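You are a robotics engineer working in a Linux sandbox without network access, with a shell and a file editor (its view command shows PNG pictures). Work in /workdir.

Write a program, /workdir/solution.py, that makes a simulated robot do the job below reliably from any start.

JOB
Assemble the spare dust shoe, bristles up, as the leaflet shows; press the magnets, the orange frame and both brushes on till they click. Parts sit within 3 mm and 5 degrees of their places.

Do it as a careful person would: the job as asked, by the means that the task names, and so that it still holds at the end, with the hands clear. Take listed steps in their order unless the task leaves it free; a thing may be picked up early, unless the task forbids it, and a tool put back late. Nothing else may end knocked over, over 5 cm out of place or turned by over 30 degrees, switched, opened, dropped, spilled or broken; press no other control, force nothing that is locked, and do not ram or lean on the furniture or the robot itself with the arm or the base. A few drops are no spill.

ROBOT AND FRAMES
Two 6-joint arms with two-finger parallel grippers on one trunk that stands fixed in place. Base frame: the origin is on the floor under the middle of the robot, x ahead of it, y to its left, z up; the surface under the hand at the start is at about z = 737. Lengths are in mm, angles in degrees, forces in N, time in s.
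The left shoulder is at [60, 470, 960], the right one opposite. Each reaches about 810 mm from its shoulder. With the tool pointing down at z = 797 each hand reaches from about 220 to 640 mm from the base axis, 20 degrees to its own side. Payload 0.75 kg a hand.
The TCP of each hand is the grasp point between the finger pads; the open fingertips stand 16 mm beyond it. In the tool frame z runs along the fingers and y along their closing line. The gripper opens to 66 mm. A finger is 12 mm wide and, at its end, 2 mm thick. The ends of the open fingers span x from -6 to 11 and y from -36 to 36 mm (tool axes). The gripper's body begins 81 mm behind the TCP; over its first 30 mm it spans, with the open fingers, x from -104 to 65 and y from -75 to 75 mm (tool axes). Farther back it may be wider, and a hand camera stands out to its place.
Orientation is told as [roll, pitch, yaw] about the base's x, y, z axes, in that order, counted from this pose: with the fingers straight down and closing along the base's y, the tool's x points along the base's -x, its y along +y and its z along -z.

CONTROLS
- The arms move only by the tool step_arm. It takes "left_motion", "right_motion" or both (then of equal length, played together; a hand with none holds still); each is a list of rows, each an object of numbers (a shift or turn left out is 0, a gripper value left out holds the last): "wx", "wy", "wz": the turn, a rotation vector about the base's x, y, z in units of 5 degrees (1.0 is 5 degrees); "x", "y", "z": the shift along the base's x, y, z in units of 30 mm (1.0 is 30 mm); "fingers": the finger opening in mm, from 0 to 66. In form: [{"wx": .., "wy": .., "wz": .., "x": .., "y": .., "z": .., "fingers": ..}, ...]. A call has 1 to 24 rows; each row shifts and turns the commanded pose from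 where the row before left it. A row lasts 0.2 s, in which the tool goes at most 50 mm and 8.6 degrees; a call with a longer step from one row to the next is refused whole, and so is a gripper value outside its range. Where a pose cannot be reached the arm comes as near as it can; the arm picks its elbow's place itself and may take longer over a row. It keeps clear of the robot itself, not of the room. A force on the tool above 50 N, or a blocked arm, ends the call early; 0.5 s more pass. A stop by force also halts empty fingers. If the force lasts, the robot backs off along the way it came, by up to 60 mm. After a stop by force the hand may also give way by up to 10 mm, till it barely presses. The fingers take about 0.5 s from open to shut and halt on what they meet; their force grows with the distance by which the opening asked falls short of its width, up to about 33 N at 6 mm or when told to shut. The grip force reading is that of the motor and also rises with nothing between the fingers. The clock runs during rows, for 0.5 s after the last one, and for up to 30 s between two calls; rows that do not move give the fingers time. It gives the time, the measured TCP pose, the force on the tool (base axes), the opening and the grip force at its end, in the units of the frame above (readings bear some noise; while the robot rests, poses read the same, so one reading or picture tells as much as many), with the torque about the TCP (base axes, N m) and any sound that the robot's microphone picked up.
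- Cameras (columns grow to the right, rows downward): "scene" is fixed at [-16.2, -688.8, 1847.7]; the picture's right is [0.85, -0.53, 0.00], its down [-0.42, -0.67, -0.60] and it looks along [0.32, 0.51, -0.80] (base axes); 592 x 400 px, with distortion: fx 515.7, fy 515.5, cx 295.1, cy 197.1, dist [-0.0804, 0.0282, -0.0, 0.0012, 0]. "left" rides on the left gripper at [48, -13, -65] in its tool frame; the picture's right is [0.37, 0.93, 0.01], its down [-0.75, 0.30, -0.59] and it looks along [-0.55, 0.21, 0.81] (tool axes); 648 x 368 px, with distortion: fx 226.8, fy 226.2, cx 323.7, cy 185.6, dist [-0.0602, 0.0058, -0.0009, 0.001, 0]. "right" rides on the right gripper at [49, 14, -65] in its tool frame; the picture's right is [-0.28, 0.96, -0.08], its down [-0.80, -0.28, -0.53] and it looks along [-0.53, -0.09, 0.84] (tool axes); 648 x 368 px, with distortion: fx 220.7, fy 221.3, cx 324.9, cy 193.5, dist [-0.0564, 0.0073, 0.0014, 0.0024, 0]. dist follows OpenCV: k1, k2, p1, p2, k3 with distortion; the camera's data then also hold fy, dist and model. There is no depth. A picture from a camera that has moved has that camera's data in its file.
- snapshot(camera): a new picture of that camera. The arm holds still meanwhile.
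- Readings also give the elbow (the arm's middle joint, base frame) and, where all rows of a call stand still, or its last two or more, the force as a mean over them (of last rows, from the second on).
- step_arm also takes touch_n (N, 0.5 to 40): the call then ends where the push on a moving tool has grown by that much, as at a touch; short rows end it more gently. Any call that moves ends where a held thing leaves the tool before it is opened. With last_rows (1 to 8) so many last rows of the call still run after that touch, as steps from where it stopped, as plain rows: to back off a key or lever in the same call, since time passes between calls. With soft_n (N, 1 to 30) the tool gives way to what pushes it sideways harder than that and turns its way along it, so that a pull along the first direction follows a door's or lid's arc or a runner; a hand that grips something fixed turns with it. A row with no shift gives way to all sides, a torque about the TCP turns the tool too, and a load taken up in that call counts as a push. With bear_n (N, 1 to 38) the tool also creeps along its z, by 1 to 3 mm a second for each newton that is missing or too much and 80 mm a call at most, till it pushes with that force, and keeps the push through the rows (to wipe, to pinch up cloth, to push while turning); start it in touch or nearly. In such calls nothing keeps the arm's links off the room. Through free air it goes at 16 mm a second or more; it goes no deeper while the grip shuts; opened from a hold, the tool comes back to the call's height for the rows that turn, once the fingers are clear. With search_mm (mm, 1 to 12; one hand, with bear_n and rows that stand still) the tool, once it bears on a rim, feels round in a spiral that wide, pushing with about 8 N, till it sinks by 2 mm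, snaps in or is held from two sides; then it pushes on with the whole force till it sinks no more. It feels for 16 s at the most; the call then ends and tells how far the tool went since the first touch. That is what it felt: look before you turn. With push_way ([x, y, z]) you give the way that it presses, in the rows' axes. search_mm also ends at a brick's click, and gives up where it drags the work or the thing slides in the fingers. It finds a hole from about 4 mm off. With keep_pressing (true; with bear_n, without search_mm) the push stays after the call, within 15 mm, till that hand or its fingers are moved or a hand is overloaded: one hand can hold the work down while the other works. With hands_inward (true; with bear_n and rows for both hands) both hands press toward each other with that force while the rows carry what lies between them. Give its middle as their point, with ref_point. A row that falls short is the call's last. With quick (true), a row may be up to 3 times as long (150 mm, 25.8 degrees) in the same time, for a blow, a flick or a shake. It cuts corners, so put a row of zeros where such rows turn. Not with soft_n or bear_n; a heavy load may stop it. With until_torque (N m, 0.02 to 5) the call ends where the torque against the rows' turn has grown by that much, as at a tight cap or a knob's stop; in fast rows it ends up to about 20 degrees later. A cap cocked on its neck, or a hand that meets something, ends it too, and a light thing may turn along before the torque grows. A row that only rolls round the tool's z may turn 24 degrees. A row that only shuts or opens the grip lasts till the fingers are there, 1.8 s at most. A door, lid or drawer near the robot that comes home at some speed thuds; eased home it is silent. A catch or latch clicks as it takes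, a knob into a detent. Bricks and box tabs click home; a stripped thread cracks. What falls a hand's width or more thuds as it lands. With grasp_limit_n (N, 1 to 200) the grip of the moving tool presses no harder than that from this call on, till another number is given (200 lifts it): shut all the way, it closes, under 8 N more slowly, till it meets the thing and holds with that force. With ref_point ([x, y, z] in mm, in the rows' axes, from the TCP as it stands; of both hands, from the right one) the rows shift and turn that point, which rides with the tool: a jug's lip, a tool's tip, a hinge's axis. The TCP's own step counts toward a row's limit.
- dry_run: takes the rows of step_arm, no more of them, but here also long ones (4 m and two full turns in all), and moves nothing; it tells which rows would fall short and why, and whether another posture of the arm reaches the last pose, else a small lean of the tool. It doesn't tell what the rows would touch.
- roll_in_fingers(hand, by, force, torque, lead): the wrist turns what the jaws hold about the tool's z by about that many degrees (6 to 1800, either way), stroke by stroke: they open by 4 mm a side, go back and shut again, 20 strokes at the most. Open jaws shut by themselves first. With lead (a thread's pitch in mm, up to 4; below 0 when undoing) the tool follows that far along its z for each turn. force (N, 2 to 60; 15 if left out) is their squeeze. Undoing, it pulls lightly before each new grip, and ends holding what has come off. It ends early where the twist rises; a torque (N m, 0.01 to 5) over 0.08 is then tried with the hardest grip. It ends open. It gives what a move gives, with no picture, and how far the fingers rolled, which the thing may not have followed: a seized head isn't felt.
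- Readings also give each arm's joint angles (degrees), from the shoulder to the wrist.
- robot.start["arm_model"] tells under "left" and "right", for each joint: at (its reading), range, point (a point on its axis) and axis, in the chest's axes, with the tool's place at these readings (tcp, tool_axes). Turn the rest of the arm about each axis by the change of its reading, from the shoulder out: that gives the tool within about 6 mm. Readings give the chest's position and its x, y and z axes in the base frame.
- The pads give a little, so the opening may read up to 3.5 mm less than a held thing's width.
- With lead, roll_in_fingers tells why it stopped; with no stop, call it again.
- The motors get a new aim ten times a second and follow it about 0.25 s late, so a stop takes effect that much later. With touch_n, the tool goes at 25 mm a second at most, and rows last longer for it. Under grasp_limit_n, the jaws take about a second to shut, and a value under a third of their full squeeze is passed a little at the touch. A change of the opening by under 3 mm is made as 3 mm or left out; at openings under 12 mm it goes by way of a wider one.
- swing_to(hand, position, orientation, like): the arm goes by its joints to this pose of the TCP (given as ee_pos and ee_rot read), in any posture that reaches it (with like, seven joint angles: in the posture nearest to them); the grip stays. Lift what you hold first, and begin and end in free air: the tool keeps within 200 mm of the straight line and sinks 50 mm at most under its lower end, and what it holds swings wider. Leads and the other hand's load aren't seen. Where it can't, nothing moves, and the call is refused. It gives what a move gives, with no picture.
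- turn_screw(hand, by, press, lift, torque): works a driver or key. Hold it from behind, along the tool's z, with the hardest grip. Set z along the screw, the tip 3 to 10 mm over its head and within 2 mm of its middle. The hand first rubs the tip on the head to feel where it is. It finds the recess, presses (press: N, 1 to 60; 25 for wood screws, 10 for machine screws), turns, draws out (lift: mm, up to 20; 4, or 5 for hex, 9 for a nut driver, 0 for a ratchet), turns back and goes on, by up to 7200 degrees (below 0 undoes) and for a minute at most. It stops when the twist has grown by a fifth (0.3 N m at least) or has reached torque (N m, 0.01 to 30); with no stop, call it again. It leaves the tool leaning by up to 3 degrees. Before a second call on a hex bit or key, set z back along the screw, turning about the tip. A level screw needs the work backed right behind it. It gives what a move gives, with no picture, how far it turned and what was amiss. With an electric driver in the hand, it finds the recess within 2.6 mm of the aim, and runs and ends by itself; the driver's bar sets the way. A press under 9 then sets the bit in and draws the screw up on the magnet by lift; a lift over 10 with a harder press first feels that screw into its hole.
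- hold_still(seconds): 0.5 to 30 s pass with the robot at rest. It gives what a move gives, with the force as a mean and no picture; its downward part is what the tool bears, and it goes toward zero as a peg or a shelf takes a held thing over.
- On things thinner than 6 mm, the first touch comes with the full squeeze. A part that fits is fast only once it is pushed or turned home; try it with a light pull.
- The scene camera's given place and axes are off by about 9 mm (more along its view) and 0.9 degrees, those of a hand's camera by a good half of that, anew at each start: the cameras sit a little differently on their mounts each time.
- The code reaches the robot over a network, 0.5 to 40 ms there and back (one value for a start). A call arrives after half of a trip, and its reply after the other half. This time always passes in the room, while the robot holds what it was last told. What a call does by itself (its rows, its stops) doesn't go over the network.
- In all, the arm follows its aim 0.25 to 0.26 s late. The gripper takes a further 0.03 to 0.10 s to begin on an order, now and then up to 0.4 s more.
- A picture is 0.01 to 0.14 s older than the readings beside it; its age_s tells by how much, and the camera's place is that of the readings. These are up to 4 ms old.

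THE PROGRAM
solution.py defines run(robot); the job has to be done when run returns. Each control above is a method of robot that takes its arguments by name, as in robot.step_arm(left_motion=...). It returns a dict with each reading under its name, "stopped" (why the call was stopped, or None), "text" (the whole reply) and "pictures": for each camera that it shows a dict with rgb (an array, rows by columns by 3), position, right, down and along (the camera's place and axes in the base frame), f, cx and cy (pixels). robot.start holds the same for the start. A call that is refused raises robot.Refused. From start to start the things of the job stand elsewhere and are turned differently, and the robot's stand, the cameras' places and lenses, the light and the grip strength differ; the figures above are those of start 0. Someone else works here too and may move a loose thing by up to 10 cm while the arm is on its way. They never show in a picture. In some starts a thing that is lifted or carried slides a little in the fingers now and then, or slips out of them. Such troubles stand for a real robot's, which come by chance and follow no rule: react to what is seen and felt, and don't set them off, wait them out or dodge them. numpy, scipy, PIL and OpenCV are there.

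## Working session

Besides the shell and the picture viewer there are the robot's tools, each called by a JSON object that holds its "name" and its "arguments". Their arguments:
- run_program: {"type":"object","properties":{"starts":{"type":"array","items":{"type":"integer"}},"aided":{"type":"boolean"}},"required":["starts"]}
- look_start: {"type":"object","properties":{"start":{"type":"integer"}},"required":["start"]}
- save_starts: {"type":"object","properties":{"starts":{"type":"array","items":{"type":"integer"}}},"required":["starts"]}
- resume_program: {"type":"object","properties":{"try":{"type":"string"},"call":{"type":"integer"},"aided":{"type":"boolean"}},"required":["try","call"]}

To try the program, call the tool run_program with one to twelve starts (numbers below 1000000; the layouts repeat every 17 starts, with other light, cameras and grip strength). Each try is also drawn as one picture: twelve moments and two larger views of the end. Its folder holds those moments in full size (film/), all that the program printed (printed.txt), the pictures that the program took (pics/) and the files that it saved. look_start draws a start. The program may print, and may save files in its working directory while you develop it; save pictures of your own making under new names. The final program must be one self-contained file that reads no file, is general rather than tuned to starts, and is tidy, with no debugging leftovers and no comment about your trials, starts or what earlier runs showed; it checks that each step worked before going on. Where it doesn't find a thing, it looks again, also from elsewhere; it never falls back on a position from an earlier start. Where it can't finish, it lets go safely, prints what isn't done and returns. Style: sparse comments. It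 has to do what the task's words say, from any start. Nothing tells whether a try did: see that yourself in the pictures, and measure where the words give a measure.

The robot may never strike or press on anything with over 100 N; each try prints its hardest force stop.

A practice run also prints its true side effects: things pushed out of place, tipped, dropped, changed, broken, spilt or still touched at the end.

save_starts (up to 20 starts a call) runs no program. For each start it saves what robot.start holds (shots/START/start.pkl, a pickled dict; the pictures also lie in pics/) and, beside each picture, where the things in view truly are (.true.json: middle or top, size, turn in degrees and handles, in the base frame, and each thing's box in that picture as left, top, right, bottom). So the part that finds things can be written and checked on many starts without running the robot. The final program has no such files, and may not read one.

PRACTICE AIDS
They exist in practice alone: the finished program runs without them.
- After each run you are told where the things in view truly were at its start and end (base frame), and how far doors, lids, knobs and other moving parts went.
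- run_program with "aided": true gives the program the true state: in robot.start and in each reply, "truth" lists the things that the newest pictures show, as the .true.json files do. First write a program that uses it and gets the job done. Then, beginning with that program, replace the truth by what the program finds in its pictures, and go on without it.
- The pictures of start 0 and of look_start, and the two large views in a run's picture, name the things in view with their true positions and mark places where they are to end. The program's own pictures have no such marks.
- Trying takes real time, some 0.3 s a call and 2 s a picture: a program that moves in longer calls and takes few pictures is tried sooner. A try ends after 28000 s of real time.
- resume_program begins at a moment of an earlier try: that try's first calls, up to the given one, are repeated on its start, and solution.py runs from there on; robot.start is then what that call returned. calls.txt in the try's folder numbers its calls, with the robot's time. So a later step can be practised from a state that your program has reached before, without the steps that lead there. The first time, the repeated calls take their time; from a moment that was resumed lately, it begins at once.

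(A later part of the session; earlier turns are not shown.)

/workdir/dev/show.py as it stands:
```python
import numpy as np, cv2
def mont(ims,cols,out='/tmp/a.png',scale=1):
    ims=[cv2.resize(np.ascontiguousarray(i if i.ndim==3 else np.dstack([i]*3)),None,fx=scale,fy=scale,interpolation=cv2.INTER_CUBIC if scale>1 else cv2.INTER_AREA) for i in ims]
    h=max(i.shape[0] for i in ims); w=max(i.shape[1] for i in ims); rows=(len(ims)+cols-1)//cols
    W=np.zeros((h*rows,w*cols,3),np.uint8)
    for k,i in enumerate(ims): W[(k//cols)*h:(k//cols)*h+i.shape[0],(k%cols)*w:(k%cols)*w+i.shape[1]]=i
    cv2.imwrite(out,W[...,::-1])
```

```bash
cd /workdir && cat src/6_*.py src/7_*.py
```

```text
# ---------------------------------------------------------------- looking and moving

TABLE_GUESS = 740.0


class Changed(Failed):
    """The bench no longer looks as mapped."""


def cheapest(costs):
    return np.unravel_index(costs.argmin(), costs.shape)


def level_ways(arm, goal):
    """The stations of bent ways to a pose, along which the load turns about the upright."""
    start, point = arm.pose, apply(arm.load.pose, arm.load.middle)
    yaw = wrap(yaw_of(goal @ turn('z', np.pi / 2)) - yaw_of(start @ turn('z', np.pi / 2)))
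    bends = range(-135, 136, 45)
    for swing, delay, x, y in itertools.product((yaw, yaw - np.copysign(2 * np.pi, yaw)), (0.5, 1, 2), bends, bends):
        rest = gap(start, twisted(goal, np.r_[0, 0, 0, 0, 0, -swing], point), point)
        stations = arm.solve(np.array([twisted(twisted(start, share * rest, point),
                                               np.r_[np.sin(np.pi * share) * np.array([x, y, 0, 0, 0]), swing * share ** delay], point)
                                       for share in (0.2, 0.4, 0.6, 0.8)]))
        if in_range(stations, 2 * DEG).all():
            yield stations


class Hands:
    """Both arms at the bench; one works while the other waits beside its shoulder."""

    def __init__(self, robot):
        self.robot = robot
        self.arms = [Arm(robot, 'left'), Arm(robot, 'right')]
        self.bench = Bench(TABLE_GUESS, 0.97)
        self.working, self.view, self.wary = None, None, True

    def look(self, arm):
        arm.read(self.robot.hold_still(seconds=0.5))
        reply = self.robot.snapshot(camera=arm.side)
        arm.listen(reply)
        self.view = View(arm, reply['pictures'][arm.side])
        return self.view

    def costs(self, grips, poses, skipped, only=(True, True)):
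        """By arm, pose and grip; a little chance keeps a second try from repeating the first."""
        costs = np.array([grips.costs(arm, poses, skipped, use) for arm, use in zip(self.arms, only)])
        return costs + RANDOM.uniform(0, 0.15, (2, 1, len(grips.poses)))

    def route(self, arm, stations, skyline):
        """The cost and the joint positions of a way through these stations, lifted over what stands there."""
        held = apply(arm.load.pose, arm.load.volume(8)) if arm.load else finger_edges(WIDE_OPEN)
        skin = np.vstack([HAND_SKIN, finger_edges(arm.opening), finger_edges(0), held])
        pace = np.array([2.2, 2.2, 3, 6, 4, 8] if arm.load else [4, 4, 5, 8, 6, 8]) * DEG
        path = []
        for a, b in zip(stations, stations[1:]):
            count = int(np.abs((b - a) / pace).max() + 1.5)
            path += [a + (b - a) * (k + 1) / count for k in range(count)]
        tools = np.array([arm.pose_at(q) for q in path])
        lifts = maximum_filter1d(np.clip(22 - headroom(skyline, apply(tools, skin)), 0, None), 5)
        path = arm.solve(np.array([raised(arm.pose, lifts[0]), *raised(tools, lifts),
                                   *raised(tools[-1], np.arange(0, lifts[-1] + 1, 15)[::-1])]))
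        if lifts.max() > 110 or not in_range(path, -5 * DEG).all():
            return np.inf, path
        cost = lifts.max() + 6 * len(path)
        if arm.load:
            # A load is best carried low, level and over the free table.
            points = apply(raised(tools, lifts), held)
            tops = points[..., 2].max(1)
            beneath = on_map(np.where(self.bench.bare, skyline - self.bench.level, 50), points)
            cost += (0.7 * (tops - tops.min()) + beneath.max(1) + beneath.mean(1)).sum()
        return cost, path

    def go(self, arm, goal):
        """Takes a hand through free air to a pose."""
        if self.working not in (None, arm):
            self.park(self.working)
        self.working = arm
        start, end = arm.joints, arm.solve(goal)
        ways = [[], [np.r_[q[0], np.array([5, 88, 0, 87]) * DEG, q[5]] for q in (start, end)]]
        ways += [[np.r_[(start + share * (end - start))[:5], q[5]] for q in (start, end)] for share in (0, 0.5, 1)]
        ways += list(level_ways(arm, goal)) if arm.load else []
        skyline = cv2.dilate(self.bench.skyline(), disc(18))
        cost, path = min((self.route(arm, [start, *way, end], skyline) for way in ways), key=lambda route: route[0])
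        if not np.isfinite(cost):
            raise Failed(f'no free way for the {arm.side} hand')
        arm.follow(path, fingers=None if arm.load else WIDE_OPEN)

    def park(self, arm):
        self.working = None
        self.go(arm, shift(300, arm.shoulder[1], 1020) @ DOWN)
        self.working = None

    def overview(self, arm):
        y, yaw = (230, -15) if arm.side == 'left' else (-120, 15)
        views = []
        for x, z, pitch in ((250, 980, 0), (370, 980, 0), (480, 950, -18)):
            self.go(arm, shift(x, y, z) @ turn('y', pitch * DEG) @ turn('z', yaw * DEG) @ DOWN)
            views.append(self.look(arm))
        return views

    def look_round(self, arm, target):
        """Views of a point from postures that differ in every joint."""
        views, sign = [], 1 if arm.side == 'left' else -1
        bearing = np.arctan2(*(target - arm.shoulder)[1::-1])
        for reach, swing, spin, height in ((400, 0, 0, 330), (540, -14, -70, 390), (540, 8, 60, 390), (545, 0, 150, 350)):
            wrist = apply(flat(*arm.shoulder[:2], target[2], bearing + sign * swing * DEG), [reach, 0, height])
            sight = (target - wrist) / norm(target - wrist)
            axis = np.cross(sight, UP)
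            lean = pose(rot(axis / norm(axis) * np.arccos(-sight[2])), wrist + HAND * sight)
            goal = lean @ turn('z', bearing + sign * spin * DEG) @ DOWN
            if in_range(arm.solve(goal)):
                self.go(arm, goal)
                views.append(self.look(arm))
        return views

    def survey(self):
        """Calibrates both arms on the body and the frame; returns the views taken."""
        marks = [self.bench.body, self.bench.frame]
        views, mounts, sightings = [], {}, []

        def note(new):
            views.extend(new)
            for view, part in itertools.product(new, marks):
                match = sighting(view, part, TABLE_GUESS)
                if match:
                    sightings.append((view, part, match))

        for arm in self.arms:
            self.park(arm)
        for arm in self.arms:
            new = self.overview(arm)
            information = find_mount(new).information
            mounts[arm] = arm.mount, np.linalg.cholesky(information).T
            tones = []
            for view in new:
                view.locate()
                tone, weight = view.plan(greyness(cv2.blur(view.rgb, (3, 3))), TABLE_GUESS)
                tones.append(tone[(weight > 0.1) & (np.abs(GRID - [420, 110]) < [110, 270]).all(-1)])
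            arm.table_tone = np.median(np.concatenate(tones))
            note(new)
        target = np.mean([part.at(T).place for part in marks for _, T in candidates(views, part, TABLE_GUESS, 1)], 0)
        for arm in self.arms[::-1]:
            note(self.look_round(arm, target))
        level, scale, _ = calibrate(mounts, sightings, TABLE_GUESS)
        self.bench = Bench(level, scale)
        for view in views:
            view.locate()
        return views

    def close_look(self, place, distance):
        """A view of a place on the bench from near by, or None."""
        mark = Part('mark', Magnet(), T=shift(*place[:2], max(place[2], self.bench.level + 10)))
        grips = Grips(self.bench, mark, wall_grips(0, 0, range(0, 180, 15), 0, 50), np.arange(-48, 49, 12))
        grips.poses = grips.poses @ shift(0, 0, -distance)
        costs = self.costs(grips, [mark.pose], [])[:, 0] + 1.5 * grips.lean
        for cost, arm in zip(costs, self.arms):
            sights = (grips.poses @ arm.mount)[:, None, :3, 3] * np.linspace(0.1, 1, 40)[:, None]
            cost += 2 * (headroom(cv2.dilate(self.bench.skyline(), disc(9)), mark.pose[:3, 3] + sights) < 0)
            cost += ramp(on_map(room_in(closed(self.bench.bare, 30)), place - 0.3 * sights[:, -1]), 30, 0)
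            cost += 0.3 * (arm is not self.working) + 5 * bool(arm.load)
        k, index = cheapest(costs)
        if not np.isfinite(costs[k, index]):
            return None
        self.go(self.arms[k], mark.pose @ grips.poses[index])
        return self.look(self.arms[k])

    def confirm(self, part, T, views):
        """Looks closely whether a part lies near a pose; if so, it is placed there."""
        view = self.close_look(part.at(self.bench.levelled(part, T)).place, 110 if part.shape.symmetry == 1 else 70)
        views += filter(None, [view])
        return view is not None and self.bench.identify(views, part, T)

    def blind_spot(self, views, near, avoided):
        """The place where the most table is yet to be seen, the nearer to a point the sooner."""
        bench = self.bench
        plans = [view.plan(view.colours['table'], bench.level) for view in views]
        unseen = ramp(np.max([(table > 0.7) * weight for table, weight in plans], 0), 1.0, 0.0)
        unseen *= closed(bench.bare, 24) * (bench.fixed < 60)
        for part in bench.others(None):
            unseen *= bench.footprint(part) > 3
        unseen = cv2.blur(unseen ** 3, (7, 7)) / (1 + (norm(GRID - near[:2]) / 120) ** 2)
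        for place in avoided:
            unseen *= ~around(place, 50)
        return np.r_[GRID[cheapest(-unseen)], bench.level]

    def find(self, part, views, patience=0):
        """Looks for a part where it was last, then where the views suggest, then where they showed nothing."""
        self.bench.place(part, None)
        if part.last is not None and self.confirm(part, part.last, views):
            return True
        near = np.mean([other.place for other in self.bench.others(None)], 0) if part.last is None else part.last[:3, 3]
        refuted, searched = [], []
        while True:
            guesses = [T for mark, T in self.bench.guesses(views, part)
                       if mark > 0.15 + 0.15 * sum(norm(part.at(T).place - place) < 15 for place in refuted)]
            if guesses and len(refuted) < 4 + len(searched):
                if self.confirm(part, guesses[0], views):
                    return True
                refuted.append(part.at(guesses[0]).place)
            elif len(searched) < patience:
                searched.append(self.blind_spot(views, near, searched))
                views += filter(None, [self.close_look(searched[-1], 130)])
            else:
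                return False

    def lay_out(self):
        """Calibrates, finds the kit and maps the table."""
        views = self.survey()
        bench = self.bench
        for part in bench.parts:
            bench.place(part, next((T for mark, T in bench.guesses(views, part) if mark > 0.15), None))
        bench.chart(views)
        for part in bench.parts:
            self.find(part, views, 8)
        bench.chart(views)

    def look_over(self):
        return [view for arm in sorted(self.arms, key=lambda arm: arm is not self.working) for view in self.overview(arm)]

    def take_stock(self):
        """Looks the whole bench over and finds what has moved; True if anything had."""
        bench, views = self.bench, self.look_over()
        doubtful = {part: part.pose for part in [bench.anchor, *bench.loose()] if part.pose is None or part.is_magnet
                    or Match(views, part, spread(0.7, 0.3, 0.1, 0.5), bench.others(part), radii=(1.5,)).share < 0.5}
        for part in doubtful:
            if not part.is_magnet:
                bench.place(part, None)
        for part in sorted(doubtful, key=lambda part: (part.is_magnet, doubtful[part] is None)):
            self.find(part, views)
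        return any(T is None or part.pose is None or norm(part.at(T).place - part.place) > 8 for part, T in doubtful.items())


# ---------------------------------------------------------------- handling

REGRIP_COST = 1.2
LEANING_REACH = 720.0
TIPPING_TURN = 80 * DEG


class Handling(Hands):
    """Picking parts up and putting them down."""

    def watch(self, arm, part=None, off=6.0):
        """Looks whether all is as mapped, and brings the load and one part up to date; True if that was seen."""
        view = self.look(arm)
        if arm.load:
            self.measure_load(view)
        seen = part is not None and self.bench.follow(view, part, off)
        change = self.wary and self.bench.surprise(view)
        if change:
            raise Changed(change)
        return seen

    def pick(self, arm, part, grips, index):
        bench, grip, width = self.bench, grips.poses[index], grips.width[index]
        round_part, planned, askew = part.shape.symmetry == np.inf, yaw_of(part.pose), bench.askew(part)

        def goal():
            return part.pose @ turn('z', (planned - yaw_of(part.pose)) * round_part) @ grip

        def check(off, needed):
            if not self.watch(arm, part, off) and needed or abs(wrap(yaw_of(part.pose) - planned)) > 25 * DEG:
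                bench.place(part, None)
                raise Failed(f'the {part.name} is not where it was')

        self.go(arm, raised(goal(), HOVER - 40) @ shift(0, 0, -40))
        check(6, not askew or part.shape.colour != 'metal')
        arm.line(raised(goal(), part.shape.height + 10 - apply(grip, TIP)[2]), fingers=width + 16)
        check(3, part.is_magnet and not askew)
        arm.line(raised(goal(), 8))
        arm.settle(goal(), within=1.3)
        arm.fingers(0)
        if abs(arm.opening - width + 1) > (2.2 if part.shape.colour == 'metal' and not askew else 6):
            bench.place(part, bench.levelled(part, part.pose))
            bench.place(part, None)
            self.release(arm, width)
            raise Failed(f'the fingers missed the {part.name}')
        held = inv(arm.pose) @ part.pose
        held[1, 3] -= apply(inv(arm.pose) @ goal(), TIP)[1]
        arm.load, arm.load_width, arm.load_view, arm.slipped = part.at(held), arm.opening, None, False
        bench.place(part, None)
        if part.shape.colour != 'metal':
            self.measure_load(self.look(arm), not askew)
        arm.line(raised(arm.pose, CARRY))
        self.feel_load(arm)

    def held_part(self, arm):
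        return next(part for part in self.bench.parts if part.name == arm.load.name)

    def feel_load(self, arm):
        part = self.held_part(arm)
        part.last = arm.pose @ arm.load.pose
        if arm.slipped or arm.opening < arm.load_width - max(3.5, 0.4 * arm.load_width):
            arm.load, arm.slipped = None, False
            raise Failed(f'the {part.name} slipped out')

    def measure_load(self, view, on_table=False):
        """Updates how the load sits in the fingers, where it shows beside them."""
        arm, load = view.arm, view.load[0]
        self.feel_load(arm)
        if load.shape.colour == 'metal':
            return
        axes, point = np.kron(np.eye(2), view.tool[:3, :3]), apply(inv(arm.load.pose), TIP)

        def fitted(slide, radii):
            doubt = np.diag(np.square([slide, 0.5, slide, 1 * DEG, 2 * slide * DEG, 2 * DEG]))
            return Match([view], load, axes @ doubt @ axes.T, point=point, radii=radii)

        brush = isinstance(load.shape, Brush)
        held = drift(arm.load_view, view, arm.load) if brush and arm.load_view else None
        if held is None:
            match = fitted(0.5, (4, 2.5, 1.5))
            if match.share < 0.7:
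                wider = ([Match([view], load, spread(0.8, 0.3, 0.3, 3), point=point, radii=(12, 8, 5, 2.5, 1.5))] if on_table
                         else [fitted(3, (12, 8, 5, 2.5, 1.5)), fitted(5, (25, 18, 12, 8, 5, 2.5, 1.5))])
                match = max(match, *wider, key=lambda other: other.share + 0.15 * (other is match))
            if match.share > (0.35 if brush and on_table else 0.55) and match.count > 12:
                held = inv(view.tool) @ match.pose
        arm.load_view = view if on_table or held is not None else None
        if held is not None:
            arm.load.pose = held

    def release(self, arm, width, height=HOVER):
        arm.load = None
        arm.fingers(width + 12)
        arm.line(raised(arm.pose, height))

    def put(self, arm, place):
        part = self.held_part(arm)
        self.go(arm, raised(place @ inv(arm.load.pose), CARRY))
        self.watch(arm)
        goal = place @ inv(arm.load.pose)
        arm.line(raised(goal, 8))
        arm.line(raised(goal, -0.7), pace=3, free=False)
        self.feel_load(arm)
        part.shape = arm.load.shape
        self.bench.place(part, place)
        self.release(arm, arm.load_width + 4)

    def set_down(self, arm):
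        """Puts what a hand holds on a near piece of the table that it sees to be free."""
        view = self.look(arm)
        table, weight = view.plan(view.colours['table'], self.bench.level)
        spots = self.bench.spots(arm.load, 900, (table > 0.5) | (weight < 0.1))
        grips = Grips(self.bench, arm.load, [(0, 0, 0, 0, arm.load_width)], [0])
        grips.poses[:] = inv(arm.load.pose)
        costs = (grips.costs(arm, raised(spots, 4), [])[:, 0] + 3 * self.bench.detour(view.load[0], spots)
                 + 2 * (on_map(weight, apply(spots, arm.load.middle)) < 0.1))
        if not np.isfinite(costs.min(initial=np.inf)):
            raise Failed(f'no place to set the {arm.load.name} down')
        self.put(arm, spots[costs.argmin()])

    def relocate(self, part, spots, extra, limit=np.inf):
        """Moves a part to the cheapest of these spots; False if none comes under the limit."""
        grips = Grips(self.bench, part, leans=range(-54, 55, 9)) if part.is_magnet else Grips(self.bench, part)
        beneath = self.bench.shoe if self.bench.askew(part) else []
        taking = self.costs(grips, [part.pose], [part])
        if not np.isfinite(taking.min()):
            taking = self.costs(grips, [part.pose], [part, *beneath])
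        costs = (taking + 1.5 * grips.lean + grips.strain + self.costs(grips, spots, [part], np.isfinite(taking))
                 + np.reshape(extra, (-1, 1)))
        if not costs.min(initial=np.inf) < limit:
            return False
        k, spot, index = cheapest(np.where(costs < limit, costs, np.inf) + self.bench.detour(part, spots)[:, None])
        self.pick(self.arms[k], part, grips, index)
        self.put(self.arms[k], spots[spot])
        return True

    def set_aside(self, part, region=True):
        """Moves a part to a region of the table, if it can be near the arm that works on the shoe."""
        spots = self.bench.spots(part, 400, region)
        shoulder = min((arm.shoulder for arm in self.arms), key=lambda point: norm(point - self.bench.body.last[:3, 3]))
        return self.relocate(part, spots, 1.5 * ramp(norm((apply(spots, part.middle) - shoulder)[:, :2]), 500, 720))

    def make_room(self, part):
        """Moves away the neighbour that is most in the way; the body only while little is fitted to it."""
        bench = self.bench
        distance = bench.footprint(part)
        movable = bench.loose() + [bench.body] * (len(bench.shoe) <= 3)
        nearness = {other: distance[bench.footprint(other) < 3].min() - other.shape.height / 2
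                    for other in movable if other.name != part.name and other.pose is not None}
        for reach, other in itertools.product((70, 120), sorted(nearness, key=nearness.get)):
            if nearness[other] < reach and self.set_aside(other, distance > reach - 15 + other.shape.height):
                return
        raise Failed(f'the hands cannot get at the {part.name}')

    def fetch(self, part, grips, using):
        """Picks a part up with a grip that suits its use (costs by arm and grip) and returns which.

        Where that is not to be had, it shifts the part or a neighbour instead and returns None.
        """
        direct = self.costs(grips, [part.pose], [part])[:, 0] + using
        if direct.min() > using.min() + REGRIP_COST:
            within_reach = around(self.arms[cheapest(using)[0]].shoulder, LEANING_REACH + part.middle[0])
            spots = self.bench.spots(part, 600, within_reach)
            later = (self.costs(grips, spots, [part], using < using.min() + 2.5) + using[:, None]).min((0, 2))
            usable = np.isfinite(later)
            if self.relocate(part, spots[usable], later[usable] + REGRIP_COST, direct.min()):
                return None
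        if not np.isfinite(direct.min()):
            return self.make_room(part)
        k, index = cheapest(direct)
        self.pick(self.arms[k], part, grips, index)
        return k, index

    def stand(self, magnet, next_grips, next_use):
        """Takes a lying magnet with the hand leaning one way and sets it upright leaning the other."""
        grips = Grips(self.bench, magnet, magnet.shape.grips[:1], (-44, -39, -34, 34, 39, 44))
        ahead = np.sign(grips.poses[:, 0, 2])
        grips.poses = shift(-2.5 * ahead, 0, 0) @ grips.poses
        upright = Part(magnet.name, Magnet(), magnet.scale)
        spots = self.bench.spots(upright, 600)
        costs = np.full((2, len(spots), len(ahead)), np.inf)
        turns = {}
        for sign in (1, -1):
            turns[sign] = shift(0, 0, 8.3 * magnet.scale) @ turn('y', sign * TIPPING_TURN) @ shift(*-magnet.middle)
            costs = np.minimum(costs, self.costs(grips, spots @ turns[sign], [magnet], [ahead == sign] * 2))
        onward = self.costs(next_grips, spots, [magnet], next_use < next_use.min() + 0.5) + next_use[:, None]
        costs += (np.minimum(onward.min((0, 2)) - next_use.min(), 2.5) + self.bench.detour(magnet, spots))[:, None]
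        costs += 0.5 * (grips.poses[:, 2, 0] < 0)
        if not np.isfinite(costs.min()):
            raise Failed(f'no place to stand the {magnet.name}')
        taken = self.fetch(magnet, grips, costs.min(1))
        if taken:
            k, index = taken
            arm = self.arms[k]
            arm.load = upright.at(arm.load.pose @ inv(turns[ahead[index]]))
            self.put(arm, spots[costs[k, :, index].argmin()])
```

```bash
cd /workdir && cat src/8_*.py; cat dev/dbg.py; cat dev/build.sh dev/brief.sh dev/state.sh; cat solution.py
```

```text
# ---------------------------------------------------------------- the job

PECK = 4.5
OFFSETS = np.mgrid[-5.2:5.3:0.4, -3.6:3.7:0.4].reshape(2, -1).T
PRESS_FORCES = (8, 17, 24, 30, 35, 40)


def next_aim(pecks):
    """The offset, in the tool's level axes, that most likely meets the seat after these pecks (offset, height)."""
    def meets(offsets):
        return np.exp(-(norm(offsets) / 1.15) ** 4)

    belief = 1 / (1 + norm(OFFSETS / [1.8, 1.3]) ** 2) ** 2
    for offset, height in pecks:
        if height > max(height for _, height in pecks) - 2.5:
            belief = belief * (1 - 0.8 * meets(OFFSETS - offset))
    return OFFSETS[(meets(OFFSETS[:, None] - OFFSETS) @ belief).argmax()]


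class Job(Handling):

    @property
    def latched(self):
        """How many parts are clicked home: a pop is one coming loose again."""
        return sum(arm.clicks - arm.pops for arm in self.arms)

    def clicked(self, part):
        """Whether this part and each one fitted before it is latched."""
        return self.latched > sum(other.shape.clicks for other in self.bench.shoe[1:] if other is not part)

    def seek(self, part):
        """Finds a lost part. On the body the small ones hardly show, so there the fingers feel for it."""
        bench = self.bench
        if part not in bench.shoe and part.last is not None:
            seat = bench.body.pose @ part.seat
            if norm((part.last - seat)[:2, 3]) < 14 and bench.askew(part.at(part.last)):
                part.shape = Magnet() if part.is_magnet else part.shape
                return bench.place(part, seat)
        if not self.find(part, self.look_over(), 8):
            if part.is_magnet and part.last is not None:
                self.make_room(part.at(bench.levelled(part, part.last)))
            raise Failed(f'the {part.name} is not to be found')

    def lay_ready(self, part):
        """Sees to it that a part is found and lies flat on the table."""
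        if part.pose is None:
            self.seek(part)
        if self.bench.askew(part) and not self.set_aside(part):
            self.make_room(part)
            raise Failed(f'the {part.name} lies askew')

    def awkwardness(self, poses):
        """How hard it is to work on the shoe from straight above, at each of these poses."""
        bench = self.bench
        ends = apply(poses, np.array([[-47, 0, 0], [126, 0, 0], [46, 45, 0], [46, -45, 0]]) * bench.scale)
        tall, low = (on_map(room_in(bench.fixed < height), ends).min(1) for height in (70, 1))
        costs = []
        for arm in self.arms:
            reach = norm((ends - arm.shoulder)[..., :2])
            fetching = sum(ramp(norm((part.place - arm.shoulder)[:2]), 570, 700) for part in bench.others(bench.body))
            costs.append(1.5 * ramp(reach.max(1), 510, 570) + 9 * ramp(reach.max(1), 570, 690)
                         + 3 * ramp(reach.min(1), 280, 200) + 0.3 * fetching)
        return np.min(costs, 0) + 4 * ramp(tall, 115, 60) + ramp(low, 90, 30)

    def place_body(self):
        """Brings the body within easy reach of one arm, clearing a place for it if need be."""
        bench, body = self.bench, self.bench.body
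        for part in [body, *bench.loose()]:
            self.lay_ready(part)
        burdens = {part: 1.5 if part is bench.frame else 0.9 for part in bench.loose()}
        points = body.volume(10)
        for _ in range(8):
            spots = bench.spots(body, 3000, skipped=bench.parts)
            blocked = {part: on_map(bench.footprint(part), apply(spots, points[points[:, 2] < 1])).min(1) < 24
                       for part in burdens}
            clearing = sum(blocked[part] * burdens[part] for part in burdens)
            costs = self.awkwardness(spots) + clearing + REGRIP_COST
            if costs.min(initial=np.inf) >= self.awkwardness(body.pose[None])[0]:
                return
            best = costs.argmin()
            blocker = next((part for part in burdens if blocked[part][best]), None)
            if blocker:
                if not self.set_aside(blocker, bench.footprint(body.at(spots[best])) > 25):
                    burdens[blocker] = 20
            else:
                good = np.nonzero((clearing == 0) & (costs < costs[best] + 1))[0][:200]
                if not self.relocate(body, spots[good], 2 * costs[good]):
                    self.make_room(body)

    def blindness(self, arm, part, grip):
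        """How badly the camera would see a part held like this over its seat, and the shoe beneath."""
        bench, view = self.bench, View(arm, self.robot.start['pictures'][arm.side])
        held = part.at(raised(bench.body.pose @ part.seat, CARRY))
        view.joints, view.opening, view.load = arm.solve(held.pose @ grip), part.shape.band, [held]
        view.locate()
        return (vagueness(view, held, spread(2, 0.7, 1, 3))
                + 1.5 * vagueness(view, bench.anchor, spread(2, 0.1, 0.1, 2), bench.others(bench.anchor)))

    def ways_to_fit(self, part):
        """The grips for fitting a part, its equivalent seats, and the costs by arm, seat and grip."""
        bench, shape = self.bench, Magnet() if part.is_magnet else part.shape
        grips = Grips(bench, Part(part.name, shape, part.scale), shape.fitting_grips)
        seats = part.seat @ turn('z', np.arange(1 if shape.symmetry == 1 else 8) * 45 * DEG)
        costs = self.costs(grips, bench.body.pose @ seats, [part, *bench.shoe]) + 3 * grips.lean + grips.strain
        if shape.symmetry == 1:
            for k, seat, index in zip(*np.nonzero(np.isfinite(costs))):
                costs[k, seat, index] += 0.7 * self.blindness(self.arms[k], part, grips.poses[index])
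        return grips, seats, costs

    def insert(self, arm, part, seat):
        """Feels the held part into its seat, pushes it down and lets go."""
        bench, shape = self.bench, part.shape
        away = -4 * getattr(shape, 'opens', 0) * bench.body.pose[:3, 0] * (bench.brushes[0] in bench.shoe)
        entry, pecks, felt = shape.entry * part.scale, [], 0.0

        def goal(height):
            return raised(bench.body.pose @ seat @ inv(arm.load.pose), entry + felt + height)

        self.go(arm, shift(*2 * away) @ goal(CARRY + 6))
        self.watch(arm, bench.body)
        for count in range(20):
            if count % 4 == 0:
                arm.line(shift(*1.5 * away) @ goal(16))
                self.watch(arm, bench.body, 3)
                if shape.symmetry == 1 and arm.load_view is None:
                    raise Failed(f'the {part.name} has shifted in the fingers')
                point = apply(arm.load.pose, [SOCKETS[0, 0] * part.scale * (shape.symmetry == 1), 0, 0])
                axes = turn('z', yaw_of(goal(0)))[:2, :2]
                trim = arm.settle(goal(4), point, away=away)
            target = shift(*axes @ next_aim(pecks), 0) @ goal(0)
            arm.approach(twisted(target, trim, point), PECK, away)
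            trim += 0.4 * np.clip(gap(arm.pose, target, point), -1.5, 1.5) * [1, 1, 0, 0, 0, 1]
            if -3 < gap(target, arm.pose, point)[2] < -1.2:
                arm.line(raised(arm.pose, -3), pace=2, free=False)
            reached = gap(goal(0), arm.pose, point)
            if reached[2] < -3 or self.clicked(part):
                break
            pecks.append((reached[:2] @ axes, reached[2] + felt))
            felt = max(felt, reached[2] + felt - 0.3)
        else:
            arm.line(shift(*away) @ goal(CARRY))
            raise Failed(f'the {part.name} does not go in')
        arm.line(raised(arm.pose, gap(arm.pose, goal(-entry - 1), point)[2]), pace=3, free=False)
        arm.bear(8)
        arm.bear(0)
        bench.join(part)
        self.release(arm, arm.load_width)

    def way_to_press(self, part, spots):
        """The arm, its pose in the part's frame and its opening."""
        bench = self.bench
        if part.is_magnet and bench.frame in bench.shoe:
            # Only an edge of the fingertips gets into the frame's eye.
            grips = Grips(bench, part, spots, (-24, -16, 16, 24), margin=0)
            uphill = grips.poses[:, :2, 0] * np.sign(grips.poses[:, 2:3, 0])
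            grips.poses = shift(*3.5 * uphill.T, 0) @ grips.poses
            fingers = apply(part.pose @ grips.poses, finger_edges(0))
            cramped = sum(4 * ramp(brush.distance(fingers).min(1), 3, -9) for brush in bench.brushes if brush in bench.shoe)
        else:
            grips, cramped = Grips(bench, part, spots, np.arange(-30, 31, 6), margin=0), 0
        costs = self.costs(grips, [part.pose], [part, *bench.shoe])[:, 0] + 4 * grips.lean + cramped
        k, index = cheapest(costs)
        if not np.isfinite(costs[k, index]):
            raise Failed(f'no hand can press the {part.name}')
        return self.arms[k], grips.poses[index], min(grips.width[index], WIDE_OPEN)

    def press(self, part, spots):
        """Presses on a fitted part until it clicks; returns how high above its seat it was felt."""
        shape, before = part.shape, self.latched
        arm, grip, opening = self.way_to_press(part, spots)
        self.go(arm, raised(part.pose @ grip, HOVER))
        seen = self.watch(arm, part, 8)
        if seen and part in self.bench.brushes and not self.bench.on_pegs(self.view, part):
            return -np.inf
        arm.fingers(opening)
        arm.line(raised(part.pose @ grip, 14))
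        self.watch(arm, part, 3 if seen else 8)
        goal = part.pose @ grip

        def height():
            return gap(goal, arm.pose, TIP)[2]

        try:
            aimed = twisted(goal, arm.settle(raised(goal, 5), within=1.0), TIP)
            arm.approach(aimed, 3)
            for depth in np.arange(3, shape.give + 7, 3):
                if height() > 2 - depth:
                    break
                arm.line(raised(goal, -depth - 3), free=False)
            else:
                return -np.inf
            for force in PRESS_FORCES if shape.clicks else PRESS_FORCES[:1]:
                if self.clicked(part) or part.is_magnet and self.latched > before or height() < -shape.give - 4:
                    break
                arm.bear(force)
            return height()
        finally:
            arm.bear(0)
            if shape.give:
                arm.fingers(arm.opening - 16)
            arm.line(raised(goal, HOVER))

    def press_home(self, part):
        """Presses a part, and again those that may have popped loose; True once all is home."""
        if not part.shape.clicks:
            return -2 < self.press(part, part.shape.presses[0]) < 3.2
        for spots in part.shape.presses:
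            if not self.clicked(part) and self.press(part, spots) < -part.shape.give and part in self.bench.brushes:
                break
            for other in self.bench.shoe[1:-1]:
                if other.shape.clicks and any(arm.pops for arm in self.arms) and not self.clicked(part):
                    self.press(other, other.shape.presses[0])
        return self.clicked(part)

    def mount(self, part):
        """Gets a part into its seat, after whatever standing up, regripping or clearing that takes."""
        for _ in range(8):
            grips, seats, costs = self.ways_to_fit(part)
            if not np.isfinite(costs.min()):
                self.make_room(self.bench.body)
            elif isinstance(part.shape, LyingMagnet):
                self.stand(part, grips, costs.min(1))
            elif taken := self.fetch(part, grips, costs.min(1)):
                k, index = taken
                planned = seats[costs[k, :, index].argmin()] @ grips.poses[index] @ self.arms[k].load.pose
                return self.insert(self.arms[k], part, seats[np.abs(wrap(yaw_of(seats) - yaw_of(planned))).argmin()])
        raise Failed(f'no way to take the {part.name}')

    def fit(self, part):
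        bench = self.bench
        if bench.anchor.pose is None:
            self.seek(bench.anchor)
        if part not in bench.shoe:
            if len(bench.shoe) <= 2:
                self.place_body()
            self.lay_ready(part)
            self.mount(part)
        if not self.press_home(part):
            bench.shoe.remove(part)
            bench.place(part, None)
            raise Failed(f'the {part.name} is not home')

    def withdraw(self):
        """Lifts the working hand and sets down what it holds."""
        arm, self.wary = self.working, False
        if arm is None:
            return
        if arm.load:
            with suppress(Failed):
                self.feel_load(arm)
        if arm.load and not self.clicked(None):
            arm.line(raised(arm.pose, 20))
            self.set_down(arm)
        else:
            self.release(arm, arm.opening, np.clip(self.bench.level + 100 - apply(arm.pose, TIP)[2], 1, HOVER))

    def persist(self, part):
        """Fits a part, taking stock and trying again after each mishap."""
        trouble, self.wary = None, True
        for _ in range(10):
            try:
                if trouble:
                    self.withdraw()
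                    if part not in self.bench.shoe and self.clicked(part):
                        self.bench.join(part)
                    self.wary = self.take_stock() or not isinstance(trouble, Changed)
                return self.fit(part)
            except Failed as failure:
                trouble = failure
                print(f'Trying again: {trouble}.')
        self.withdraw()
        raise trouble

    def finish(self):
        """Lets go of anything still held, once it rests on something, and takes both hands clear."""
        for arm in sorted(self.arms, key=lambda arm: arm is not self.working):
            try:
                if arm.load:
                    points = apply(arm.pose @ arm.load.pose, arm.load.volume(4))
                    arm.line(raised(arm.pose, -headroom(self.bench.skyline(), points)), pace=4, free=False)
                    self.release(arm, arm.opening)
                self.park(arm)
            except (Failed, self.robot.Refused) as trouble:
                print(f'The {arm.side} hand is not clear: {trouble}.')


def run(robot):
    job, done = Job(robot), []
    try:
        job.lay_out()
        bench = job.bench
        for part in [*bench.magnets, *bench.inserts, bench.frame, *bench.brushes]:
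            job.persist(part)
            done.append(part)
        print('The dust shoe is assembled.')
    except (Failed, robot.Refused) as trouble:
        missing = ', '.join(part.name for part in job.bench.parts[1:] if part not in done)
        print(f'Stopped: {trouble}. Not fitted: {missing}.')
    job.finish()


# ---- development only: logging
import pickle as _pk, builtins as _b, zlib as _z, base64 as _b64, io as _io, traceback as _tb, time as _time
np.set_printoptions(precision=2, suppress=True, linewidth=200)
_LOG, _MOVES, _OUT, _TRUE = [], [], [], {}
_U = np.array([1, 1, 1, DEG, DEG, DEG])
def _p(*a): _OUT.append(' '.join(str(x) for x in a))
def print(*a): _p('!!', *a); _b.print(*a)
def _wrap(cls, name):
    def deco(f):
        old = getattr(cls, name); setattr(cls, name, lambda self, *a, **k: f(old, self, *a, **k))
    return deco
@_wrap(Hands, 'look')
def _(old, self, arm):
    v = old(self, arm); v.index = len(_LOG)
    _LOG.append(dict(tag='', side=arm.side, joints=v.joints, opening=v.opening,
                     pic=dict(rgb=v.rgb.astype(np.uint8), f=v.focal[0], fy=v.focal[1], cx=v.centre[0], cy=v.centre[1], dist=v.lens),
                     cal=(arm.offsets, arm.mount, arm.table_tone, arm.shoulder), level=self.bench.level, scale=self.bench.scale,
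                     parts=[(p.name, type(p.shape).__name__, p.pose) for p in self.bench.parts], shoe=[p.name for p in self.bench.shoe], maps=(self.bench.bare, self.bench.fixed),
                     load=arm.load and (arm.load.name, type(arm.load.shape).__name__, arm.load.pose), call=self.robot.n, truth=_TRUE.get(len(_LOG))))
    return v
@_wrap(Arm, 'read')
def _(old, self, reply):
    old(self, reply)
    for line in reply['text'].split('\n'):
        if not line.startswith(('stops so', 'time', 'left_', 'right_', 'chest', 'left joints', 'right joints')) and reply is not self.robot.start and line.strip():
            _p('   TEXT t=%.0f' % reply['time'], line[:130])
@_wrap(Bench, 'match')
def _(old, self, *a):
    _M[:] = [old(self, *a)]; return _M[0]
_M = []
@_wrap(Bench, 'track')
def _(old, self, view, part, *a, **k):
    before = part.pose; r = old(self, view, part, *a, **k); m = _M[0]
    _p('   track #%d' % view.index, part.name, type(m.shape).__name__[:5] * ('magnet' in part.name), 'LOST' if not r else (gap(before, part.pose, part.middle) / _U)[[0, 1, 5]], 'share %.2f n %d' % (m.share, getattr(m, 'count', 0)), 'CUT' * (not m.whole))
    return r
@_wrap(Bench, 'surprise')
def _(old, self, view):
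    r = old(self, view)
    if r: _p('   SURPRISE #%d' % view.index, r)
    return r
@_wrap(Arm, 'play')
def _(old, self, aims, *a, **k):
    try: return old(self, aims, *a, **k)
    finally: _MOVES.append(dict(side=self.side, aims=np.array(aims), aim=self.aim.copy(), q=self.joints.copy(), tau=self.jacobian(ORIGIN).T @ np.r_[self.force, self.torque] / 1000,
                       lead=self.lead.copy(), heading=self.heading.copy(), view=len(_LOG), k=k, call=self.robot.n, opening=self.opening, T=self.pose, force=self.force))
@_wrap(Arm, 'settle')
def _(old, self, goal, point=TIP, *a, **k):
    n = len(_MOVES); self._pt = point; self._goal = goal; r = old(self, goal, point, *a, **k); _p('   settle x%d' % (len(_MOVES) - n), gap(goal, self.pose, point) / _U); return r
@_wrap(Arm, 'approach')
def _(old, self, goal, depth=0.0, *a, **k):
    old(self, goal, depth, *a, **k)
    if depth == PECK: _p('   peck', gap(raised(self._goal, -3), self.pose, self._pt) / _U, 'F %.0f' % self.force[2])
@_wrap(Arm, 'bear')
def _(old, self, f, *a, **k):
    old(self, f, *a, **k)
    if f: _p('   bear', f, gap(self._goal, self.pose, self._pt) / _U, 'F %.0f' % self.force[2], 'open', self.opening)
@_wrap(Handling, 'pick')
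def _(old, self, arm, part, grips, index):
    _p('PICK', part.name, arm.side, 'at', part.place[:2].round(), 'grip', apply(grips.poses[index], TIP).round(), 'lean %.0f' % (grips.lean[index] / DEG), 'call', self.robot.n)
    try: old(self, arm, part, grips, index)
    finally: _p('   width %.1f closed %.1f lifted %.1f' % (grips.width[index], arm.load_width, arm.opening))
@_wrap(Handling, 'put')
def _(old, self, arm, place):
    _p('PUT', arm.load.name, arm.load.at(place).place[:2].round(), '%.0f' % (yaw_of(place) / DEG)); _PHASE[:] = ['put', 0]; return old(self, arm, place)
@_wrap(Handling, 'measure_load')
def _(old, self, view, *a):
    T = view.arm.load.pose; _FLOW[:] = []; r = old(self, view, *a)
    if view.arm.load.shape.colour != 'metal': _p('   held #%d' % view.index, 'UNSEEN' if T is view.arm.load.pose else gap(T, view.arm.load.pose, apply(inv(T), TIP)) / _U, *_FLOW)
    return r
_FLOW, _drift = [], drift
def drift(*a):
    r = _drift(*a); _FLOW.append('NOFLOW' if r is None else 'flow'); return r
@_wrap(Hands, 'confirm')
def _(old, self, part, T, *a):
    r = old(self, part, T, *a)
    _p('CONFIRM #%d' % (len(_LOG) - 1), part.name, part.at(T).place[:2].round(), r, type(part.shape).__name__, *([part.place.round(1), 'dz %.1f tilt %.1f' % (part.pose[2, 3] - self.bench.level, tilt_of(part.pose) / DEG)] if r else [])); return r
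@_wrap(Hands, 'blind_spot')
def _(old, self, *a):
    r = old(self, *a); _p('SEARCH', r.round()); return r
@_wrap(Job, 'insert')
def _(old, self, arm, part, *a):
    _p('INSERT', part.name, 'call', self.robot.n); _PHASE[:] = ['insert', 0]; return old(self, arm, part, *a)
@_wrap(Job, 'press')
def _(old, self, part, spots):
    _p('PRESS', part.name, np.round(spots[0][0]), 'call', self.robot.n); r = old(self, part, spots); _p('   HEIGHT', np.round(r, 1)); return r
@_wrap(Job, 'persist')
def _(old, self, part):
    _checkpoint(self, part.name); return old(self, part)
@_wrap(Hands, 'take_stock')
def _(old, self, *a):
    _checkpoint(self, 'recover'); return old(self, *a)
# test drops: (part name start, phase, index of the move in that phase, share of its rows)
_DROPS, _PHASE = [], ['', 0]
@_wrap(Arm, 'play')
def _(old, self, aims, fingers=None, rest=1):
    if self.load and _PHASE[0]:
        for d in _DROPS[:1]:
            if self.load.name.startswith(d[0]) and _PHASE == list(d[1:3]):
                _DROPS.pop(0); self.robot.drop = True; _p('!! TEST DROP', d)
                return old(self, aims[:max(1, int(len(aims) * d[3]))], rest=0)
        _PHASE[1] += 1
    if not self.load: _PHASE[0] = ''
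    return old(self, aims, fingers, rest=rest)
class _Counted:
    def __init__(s, r, n=0): s._r, s.n, s.start, s.Refused = r, n, r.start, r.Refused
    def __getattr__(s, k):
        f = getattr(s._r, k)
        def g(**kw):
            s.n += 1
            if s.__dict__.get('drop') and k == 'step_arm' and len(next(iter(kw.values()))) < 24:
                s.drop = False; rows = next(iter(kw.values())); side = next(iter(kw))[:-7]; rows[max(0, len(rows) - 2)]['fingers'] = min(66, s.last[side + '_opening'] + 8)
                r = dict(f(**kw)); r['stopped'] = 'test'; r['text'] += '\nthe held thing left the tool'; return r
            r = f(**kw)
            if k != 'snapshot': s.last = r
            if k == 'snapshot' and 'truth' in r: _TRUE[len(_LOG)] = r['truth']
            if k == 'snapshot' and 'heard' in r['text']: _p('!! HEARD IN SNAPSHOT', r['text'])
            return r
        return g
class _P(_pk.Pickler):
    def persistent_id(s, o):
        if isinstance(o, _Counted): return 'ROBOT'
        if isinstance(o, View): return 'VIEW'
        if isinstance(o, type) and globals().get(o.__name__) is o and o.__module__ == Arm.__module__: return 'C' + o.__name__
def _checkpoint(H, name):
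    f = _io.BytesIO(); _P(f).dump((H.robot.n, H)); open('cp_%d_%s.z' % (H.robot.n, name.replace(' ', '')), 'wb').write(_b64.b64encode(_z.compress(f.getvalue())))
    _p('CHECKPOINT', name, H.robot.n, 'level %.1f scale %.3f' % (H.bench.level, H.bench.scale) if name == 'first magnet' else '')
def _restore(robot, data):
    class U(_pk.Unpickler):
        def persistent_load(s, k): return robot if k == 'ROBOT' else None if k == 'VIEW' else globals()[k[1:]]
    robot.n, H = U(_io.BytesIO(_z.decompress(_b64.b64decode(data)))).load()
    return H
_run, _STATE = run, None
def _resumed(robot):
    job = _restore(robot, _STATE); bench = job.bench
    todo = [p for p in [*bench.magnets, *bench.inserts, bench.frame, *bench.brushes] if p not in bench.shoe]
    try:
        if _RECOVER: job.take_stock()
        for part in todo[:_COUNT]: job.persist(part)
    except Failed as t: print('Stopped', t)
    job.finish()
def run(robot):
    robot = _Counted(robot); t = _time.process_time()
    try: (_resumed if _STATE else _run)(robot)
    except Exception: print('CRASH', _tb.format_exc()[-900:])
    finally:
        _p('cpu', round(_time.process_time() - t))
        _pk.dump((dict(robot.start), _LOG), open('log.pkl', 'wb')); _pk.dump(_MOVES, open('moves.pkl', 'wb')); open('out.txt', 'w').write('\n'.join(_OUT) + '\n')
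#!/bin/bash
# build.sh [extra files appended after the library]
cd /workdir; cat src/[0-9]_*.py "$@" > solution.py; python3 -c "import ast;ast.parse(open('solution.py').read())"
#!/bin/bash
for d in /workdir/runs/$1*; do echo "== $d"; python3 - $d/out.txt <<'P'
import sys,re
o=[]
for l in open(sys.argv[1]):
    w=l.split()
    if l.startswith('CHECK'): o.append('\n['+' '.join(w[1:])+']')
    elif l.startswith('PICK'): o.append(re.sub(r'PICK (\w+).*(left|right) at (\[.*?\]).*lean (\d+).*',lambda m:'%s:%s%s/%s'%(m[1],m[2][0].upper(),re.sub(r'\. *',',',m[3]).replace(',]',']').replace(' ',''),m[4]),l.strip()))
    elif l.startswith('PUT'): o.append('put')
    elif l.startswith('CONFIRM') and 'False' in l: o.append('no('+w[1]+w[2]+')')
    elif l.startswith('SEARCH'): o.append('search')
    elif l.startswith('INSERT'): o.append('ins')
    elif l.startswith('PRESS'): o.append('press')
    elif not w: pass
    elif w[0]=='peck': o[-1]+='.'
    elif w[0]=='bear': o[-1]=re.sub(r'@\d+$','',o[-1])+'@'+w[1]
    elif w[0]=='HEIGHT': o.append('h'+w[1])
    elif w[0]=='TEXT': o.append('<'+' '.join(w[2:14]).replace('heard: ','')+'>')
    elif 'LOST' in l or 'UNSEEN' in l or 'NOFLOW' in l: o.append('('+w[0][0]+w[1]+')')
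    elif w[0]=='SURPRISE': o.append(w[1])
    elif l.startswith(('!!','cpu')): o.append(l.strip())
print(' '.join(o))
P
done
#!/bin/bash
# state.sh checkpoint-file [parts] : builds solution.py that goes on from the checkpoint
(echo -n "_STATE = '"; cat "$1"; echo "'"; echo "_COUNT = ${2:-9}"; echo "_RECOVER = 'recover' in '$1'") > /tmp/state.py
/workdir/dev/build.sh dev/dbg.py /tmp/state.py
import numpy as np
def run(robot):
    def show(tag, r): print(tag, r.get('left_ee_pos'), r.get('left_ee_rot'), r.get('left_joint angles'), [l for l in r['text'].splitlines() if not l.startswith(('left_','right_','chest','left j','right j'))])
    show('start', robot.start)
    show('dry', robot.dry_run(left_motion=[{'z': 0}, {'z': 1}, {'z': 1}]))
    for z in (0, .5, 1, 1, 1):
        show('step', robot.step_arm(left_motion=[{'z': z}, {'z': 0}]))
```

```bash
cd /workdir && cat dev/ed.py; cat dev/lib.py; grep -h "TEXT" runs/02[3-8]*/out.txt | sed 's/t=[0-9]*//' | sed 's/[0-9.-]\+/N/g' | sort | uniq -c | sort -rn | head -30; ls runs | tail -30; df -h /workdir | tail -1
```

```text
def sub(f,a,b):
    f='/workdir/src/'+f if f[0].isdigit() else f
    s=open(f).read(); assert s.count(a)==1,(f,s.count(a),a); open(f,'w').write(s.replace(a,b))
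def span(f,a,z,b):
    "replaces from a up to (not including) z"
    f='/workdir/src/'+f if f[0].isdigit() else f
    s=open(f).read(); assert s.count(a)==1,(f,s.count(a),a); i=s.index(a); j=s.index(z,i+1) if z else len(s); open(f,'w').write(s[:i]+b+s[j:])
import glob,sys,pickle,json
for _f in sorted(glob.glob('/workdir/src/[0-9]_*.py')): exec(compile(open(_f).read(),_f,'exec'))
from show import mont
np.set_printoptions(precision=2,suppress=True,linewidth=200)
class FakeRobot:
    def __init__(s,start): s.start=start
def overlay(view,parts,others=(),sc=2,crop=None,gamma=.75):
    im=cv2.resize((255*(view.rgb/255)**gamma).astype(np.uint8),None,fx=sc,fy=sc,interpolation=cv2.INTER_CUBIC)
    for p in parts:
        e=view.edges_of(p,[o for o in others if o.name!=p.name])
        if not len(e[0]): continue
        px,n=view.across(p.pose,e); off=view.seek(px,n,p.shape.tone,1.5)
        for u,o in zip((px+.5)*sc-.5,off): cv2.circle(im,tuple(np.round(u*16).astype(int)),15,(0,255,0) if abs(o)<.8 else (255,0,255),-1,cv2.LINE_AA,4)
    if crop:
        u=((view.project(parts[0].place)+.5)*sc).clip(0,[648*sc,368*sc]).astype(int); im=np.pad(im,((crop,crop),(crop,crop),(0,0)))[u[1]:u[1]+2*crop,u[0]:u[0]+2*crop]
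    return im
def load(path):
    start,log=pickle.load(open(path,'rb')); arms={h:Arm(FakeRobot(start),h) for h in('left','right')}; views=[]
    for l in log:
        a=arms[l['side']]; a.joints,a.opening=l['joints'],l['opening']; v=View(a,l['pic']); v.tag=l['tag']; views.append(v)
    return start,arms,views
S12=[0,2,3,5,6,7,10,12,13,14,15,16]
TRUTH=pickle.load(open('/workdir/dev/all_truth.pkl','rb'))
def shape_of(name,cls): return Brush(45,1) if name=='wide brush' else Brush(47,-1) if name=='narrow brush' else globals()[cls]()
def replay(run):
    path=f'/workdir/runs/{run}/log.pkl'; start,log=pickle.load(open(path,'rb')); views=[]
    start=pickle.load(open('/workdir/shots/0/start.pkl','rb'))
    for i,l in enumerate(log):
        a=Arm(FakeRobot(start),l['side']); c=[m for m in log[i:] if m['side']==l['side'] and np.any(m['cal'][0])]; c=c[0] if c else l
        a.offsets,a.mount,a.table_tone,a.shoulder=c['cal']; a.joints,a.opening=l['joints'],l['opening']
        if l['load']: a.load=Part(l['load'][0],shape_of(*l['load'][:2]),l['scale'],l['load'][2])
        v=View(a,l['pic']); v.index=i; v.level,v.scale=c['level'],c['scale']
        v.parts={n:Part(n,shape_of(n,cl),c['scale'],T) for n,cl,T in (l['parts'] or c['parts']) if T is not None}
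        if a.load: v.parts[a.load.name]=a.load.at(v.tool@a.load.pose)
        views.append(v)
    return views
def bench_of(run,v):
    l=_logs.setdefault(run,None) or pickle.load(open(f'/workdir/runs/{run}/log.pkl','rb'))[1]; _logs.clear(); _logs[run]=l; l=l[v.index]
    b=Bench(v.level,v.scale); b.bare,b.fixed=l['maps']
    for p,(n,cl,T) in zip(b.parts,l['parts']): p.shape,p.pose=shape_of(n,cl),T
    b.shoe=[p for p in b.parts if p.name in l['shoe']]
    return b
_logs={}
def job_of(run,cp):
    import base64,zlib,io
    robot=FakeRobot(pickle.load(open(f'/workdir/runs/{run}/log.pkl','rb'))[0])
    class U(pickle.Unpickler):
        def persistent_load(s,k): return robot if k=='ROBOT' else None if k=='VIEW' else globals()[k[1:]]
    return U(io.BytesIO(zlib.decompress(base64.b64decode(open(glob.glob(f'/workdir/runs/{run}/cp_{cp}_*')[0]).read())))).load()[1]
def mapim(b,sc=2,pts=()):
    m=np.dstack([np.clip(b.skyline()-b.level,0,255)**.6*9,b.bare*90,0*b.bare]).astype(np.uint8)
    for p in pts: i,j=np.rint((p[:2]-GRID[0,0])/CELL).astype(int); m[i,j]=255
    return cv2.resize(np.ascontiguousarray(m[::-1,::-1]),None,fx=sc,fy=sc,interpolation=0)
    163    TEXT  heard: snap
      9    TEXT  stopped in row N (left hand): the held thing left the tool; the commanded pose is now the measured one
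      8    TEXT  heard: pop
      3    TEXT  stopped in row N (right hand): the held thing left the tool; the commanded pose is now the measured one
      2    TEXT  left hand out of reach, approached as far as the arm can: row N (row N: the arm can't take that pose from this posture; short by N
      1    TEXT  heard: thud
026_start10
026_start11
026_start16
026_start2
026_start3
026_start5
027_start12
027_start16
027_start19
027_start2
027_start23
027_start29
027_start32
027_start33
027_start4
027_start6
028_start16
028_start34
028_start35
028_start37
028_start39
028_start4
028_start41
028_start42
028_start43
028_start44
028_start45
028_start47
029_start47
030_start47
/dev/vda        252G  8.5G   73G  11% /
```

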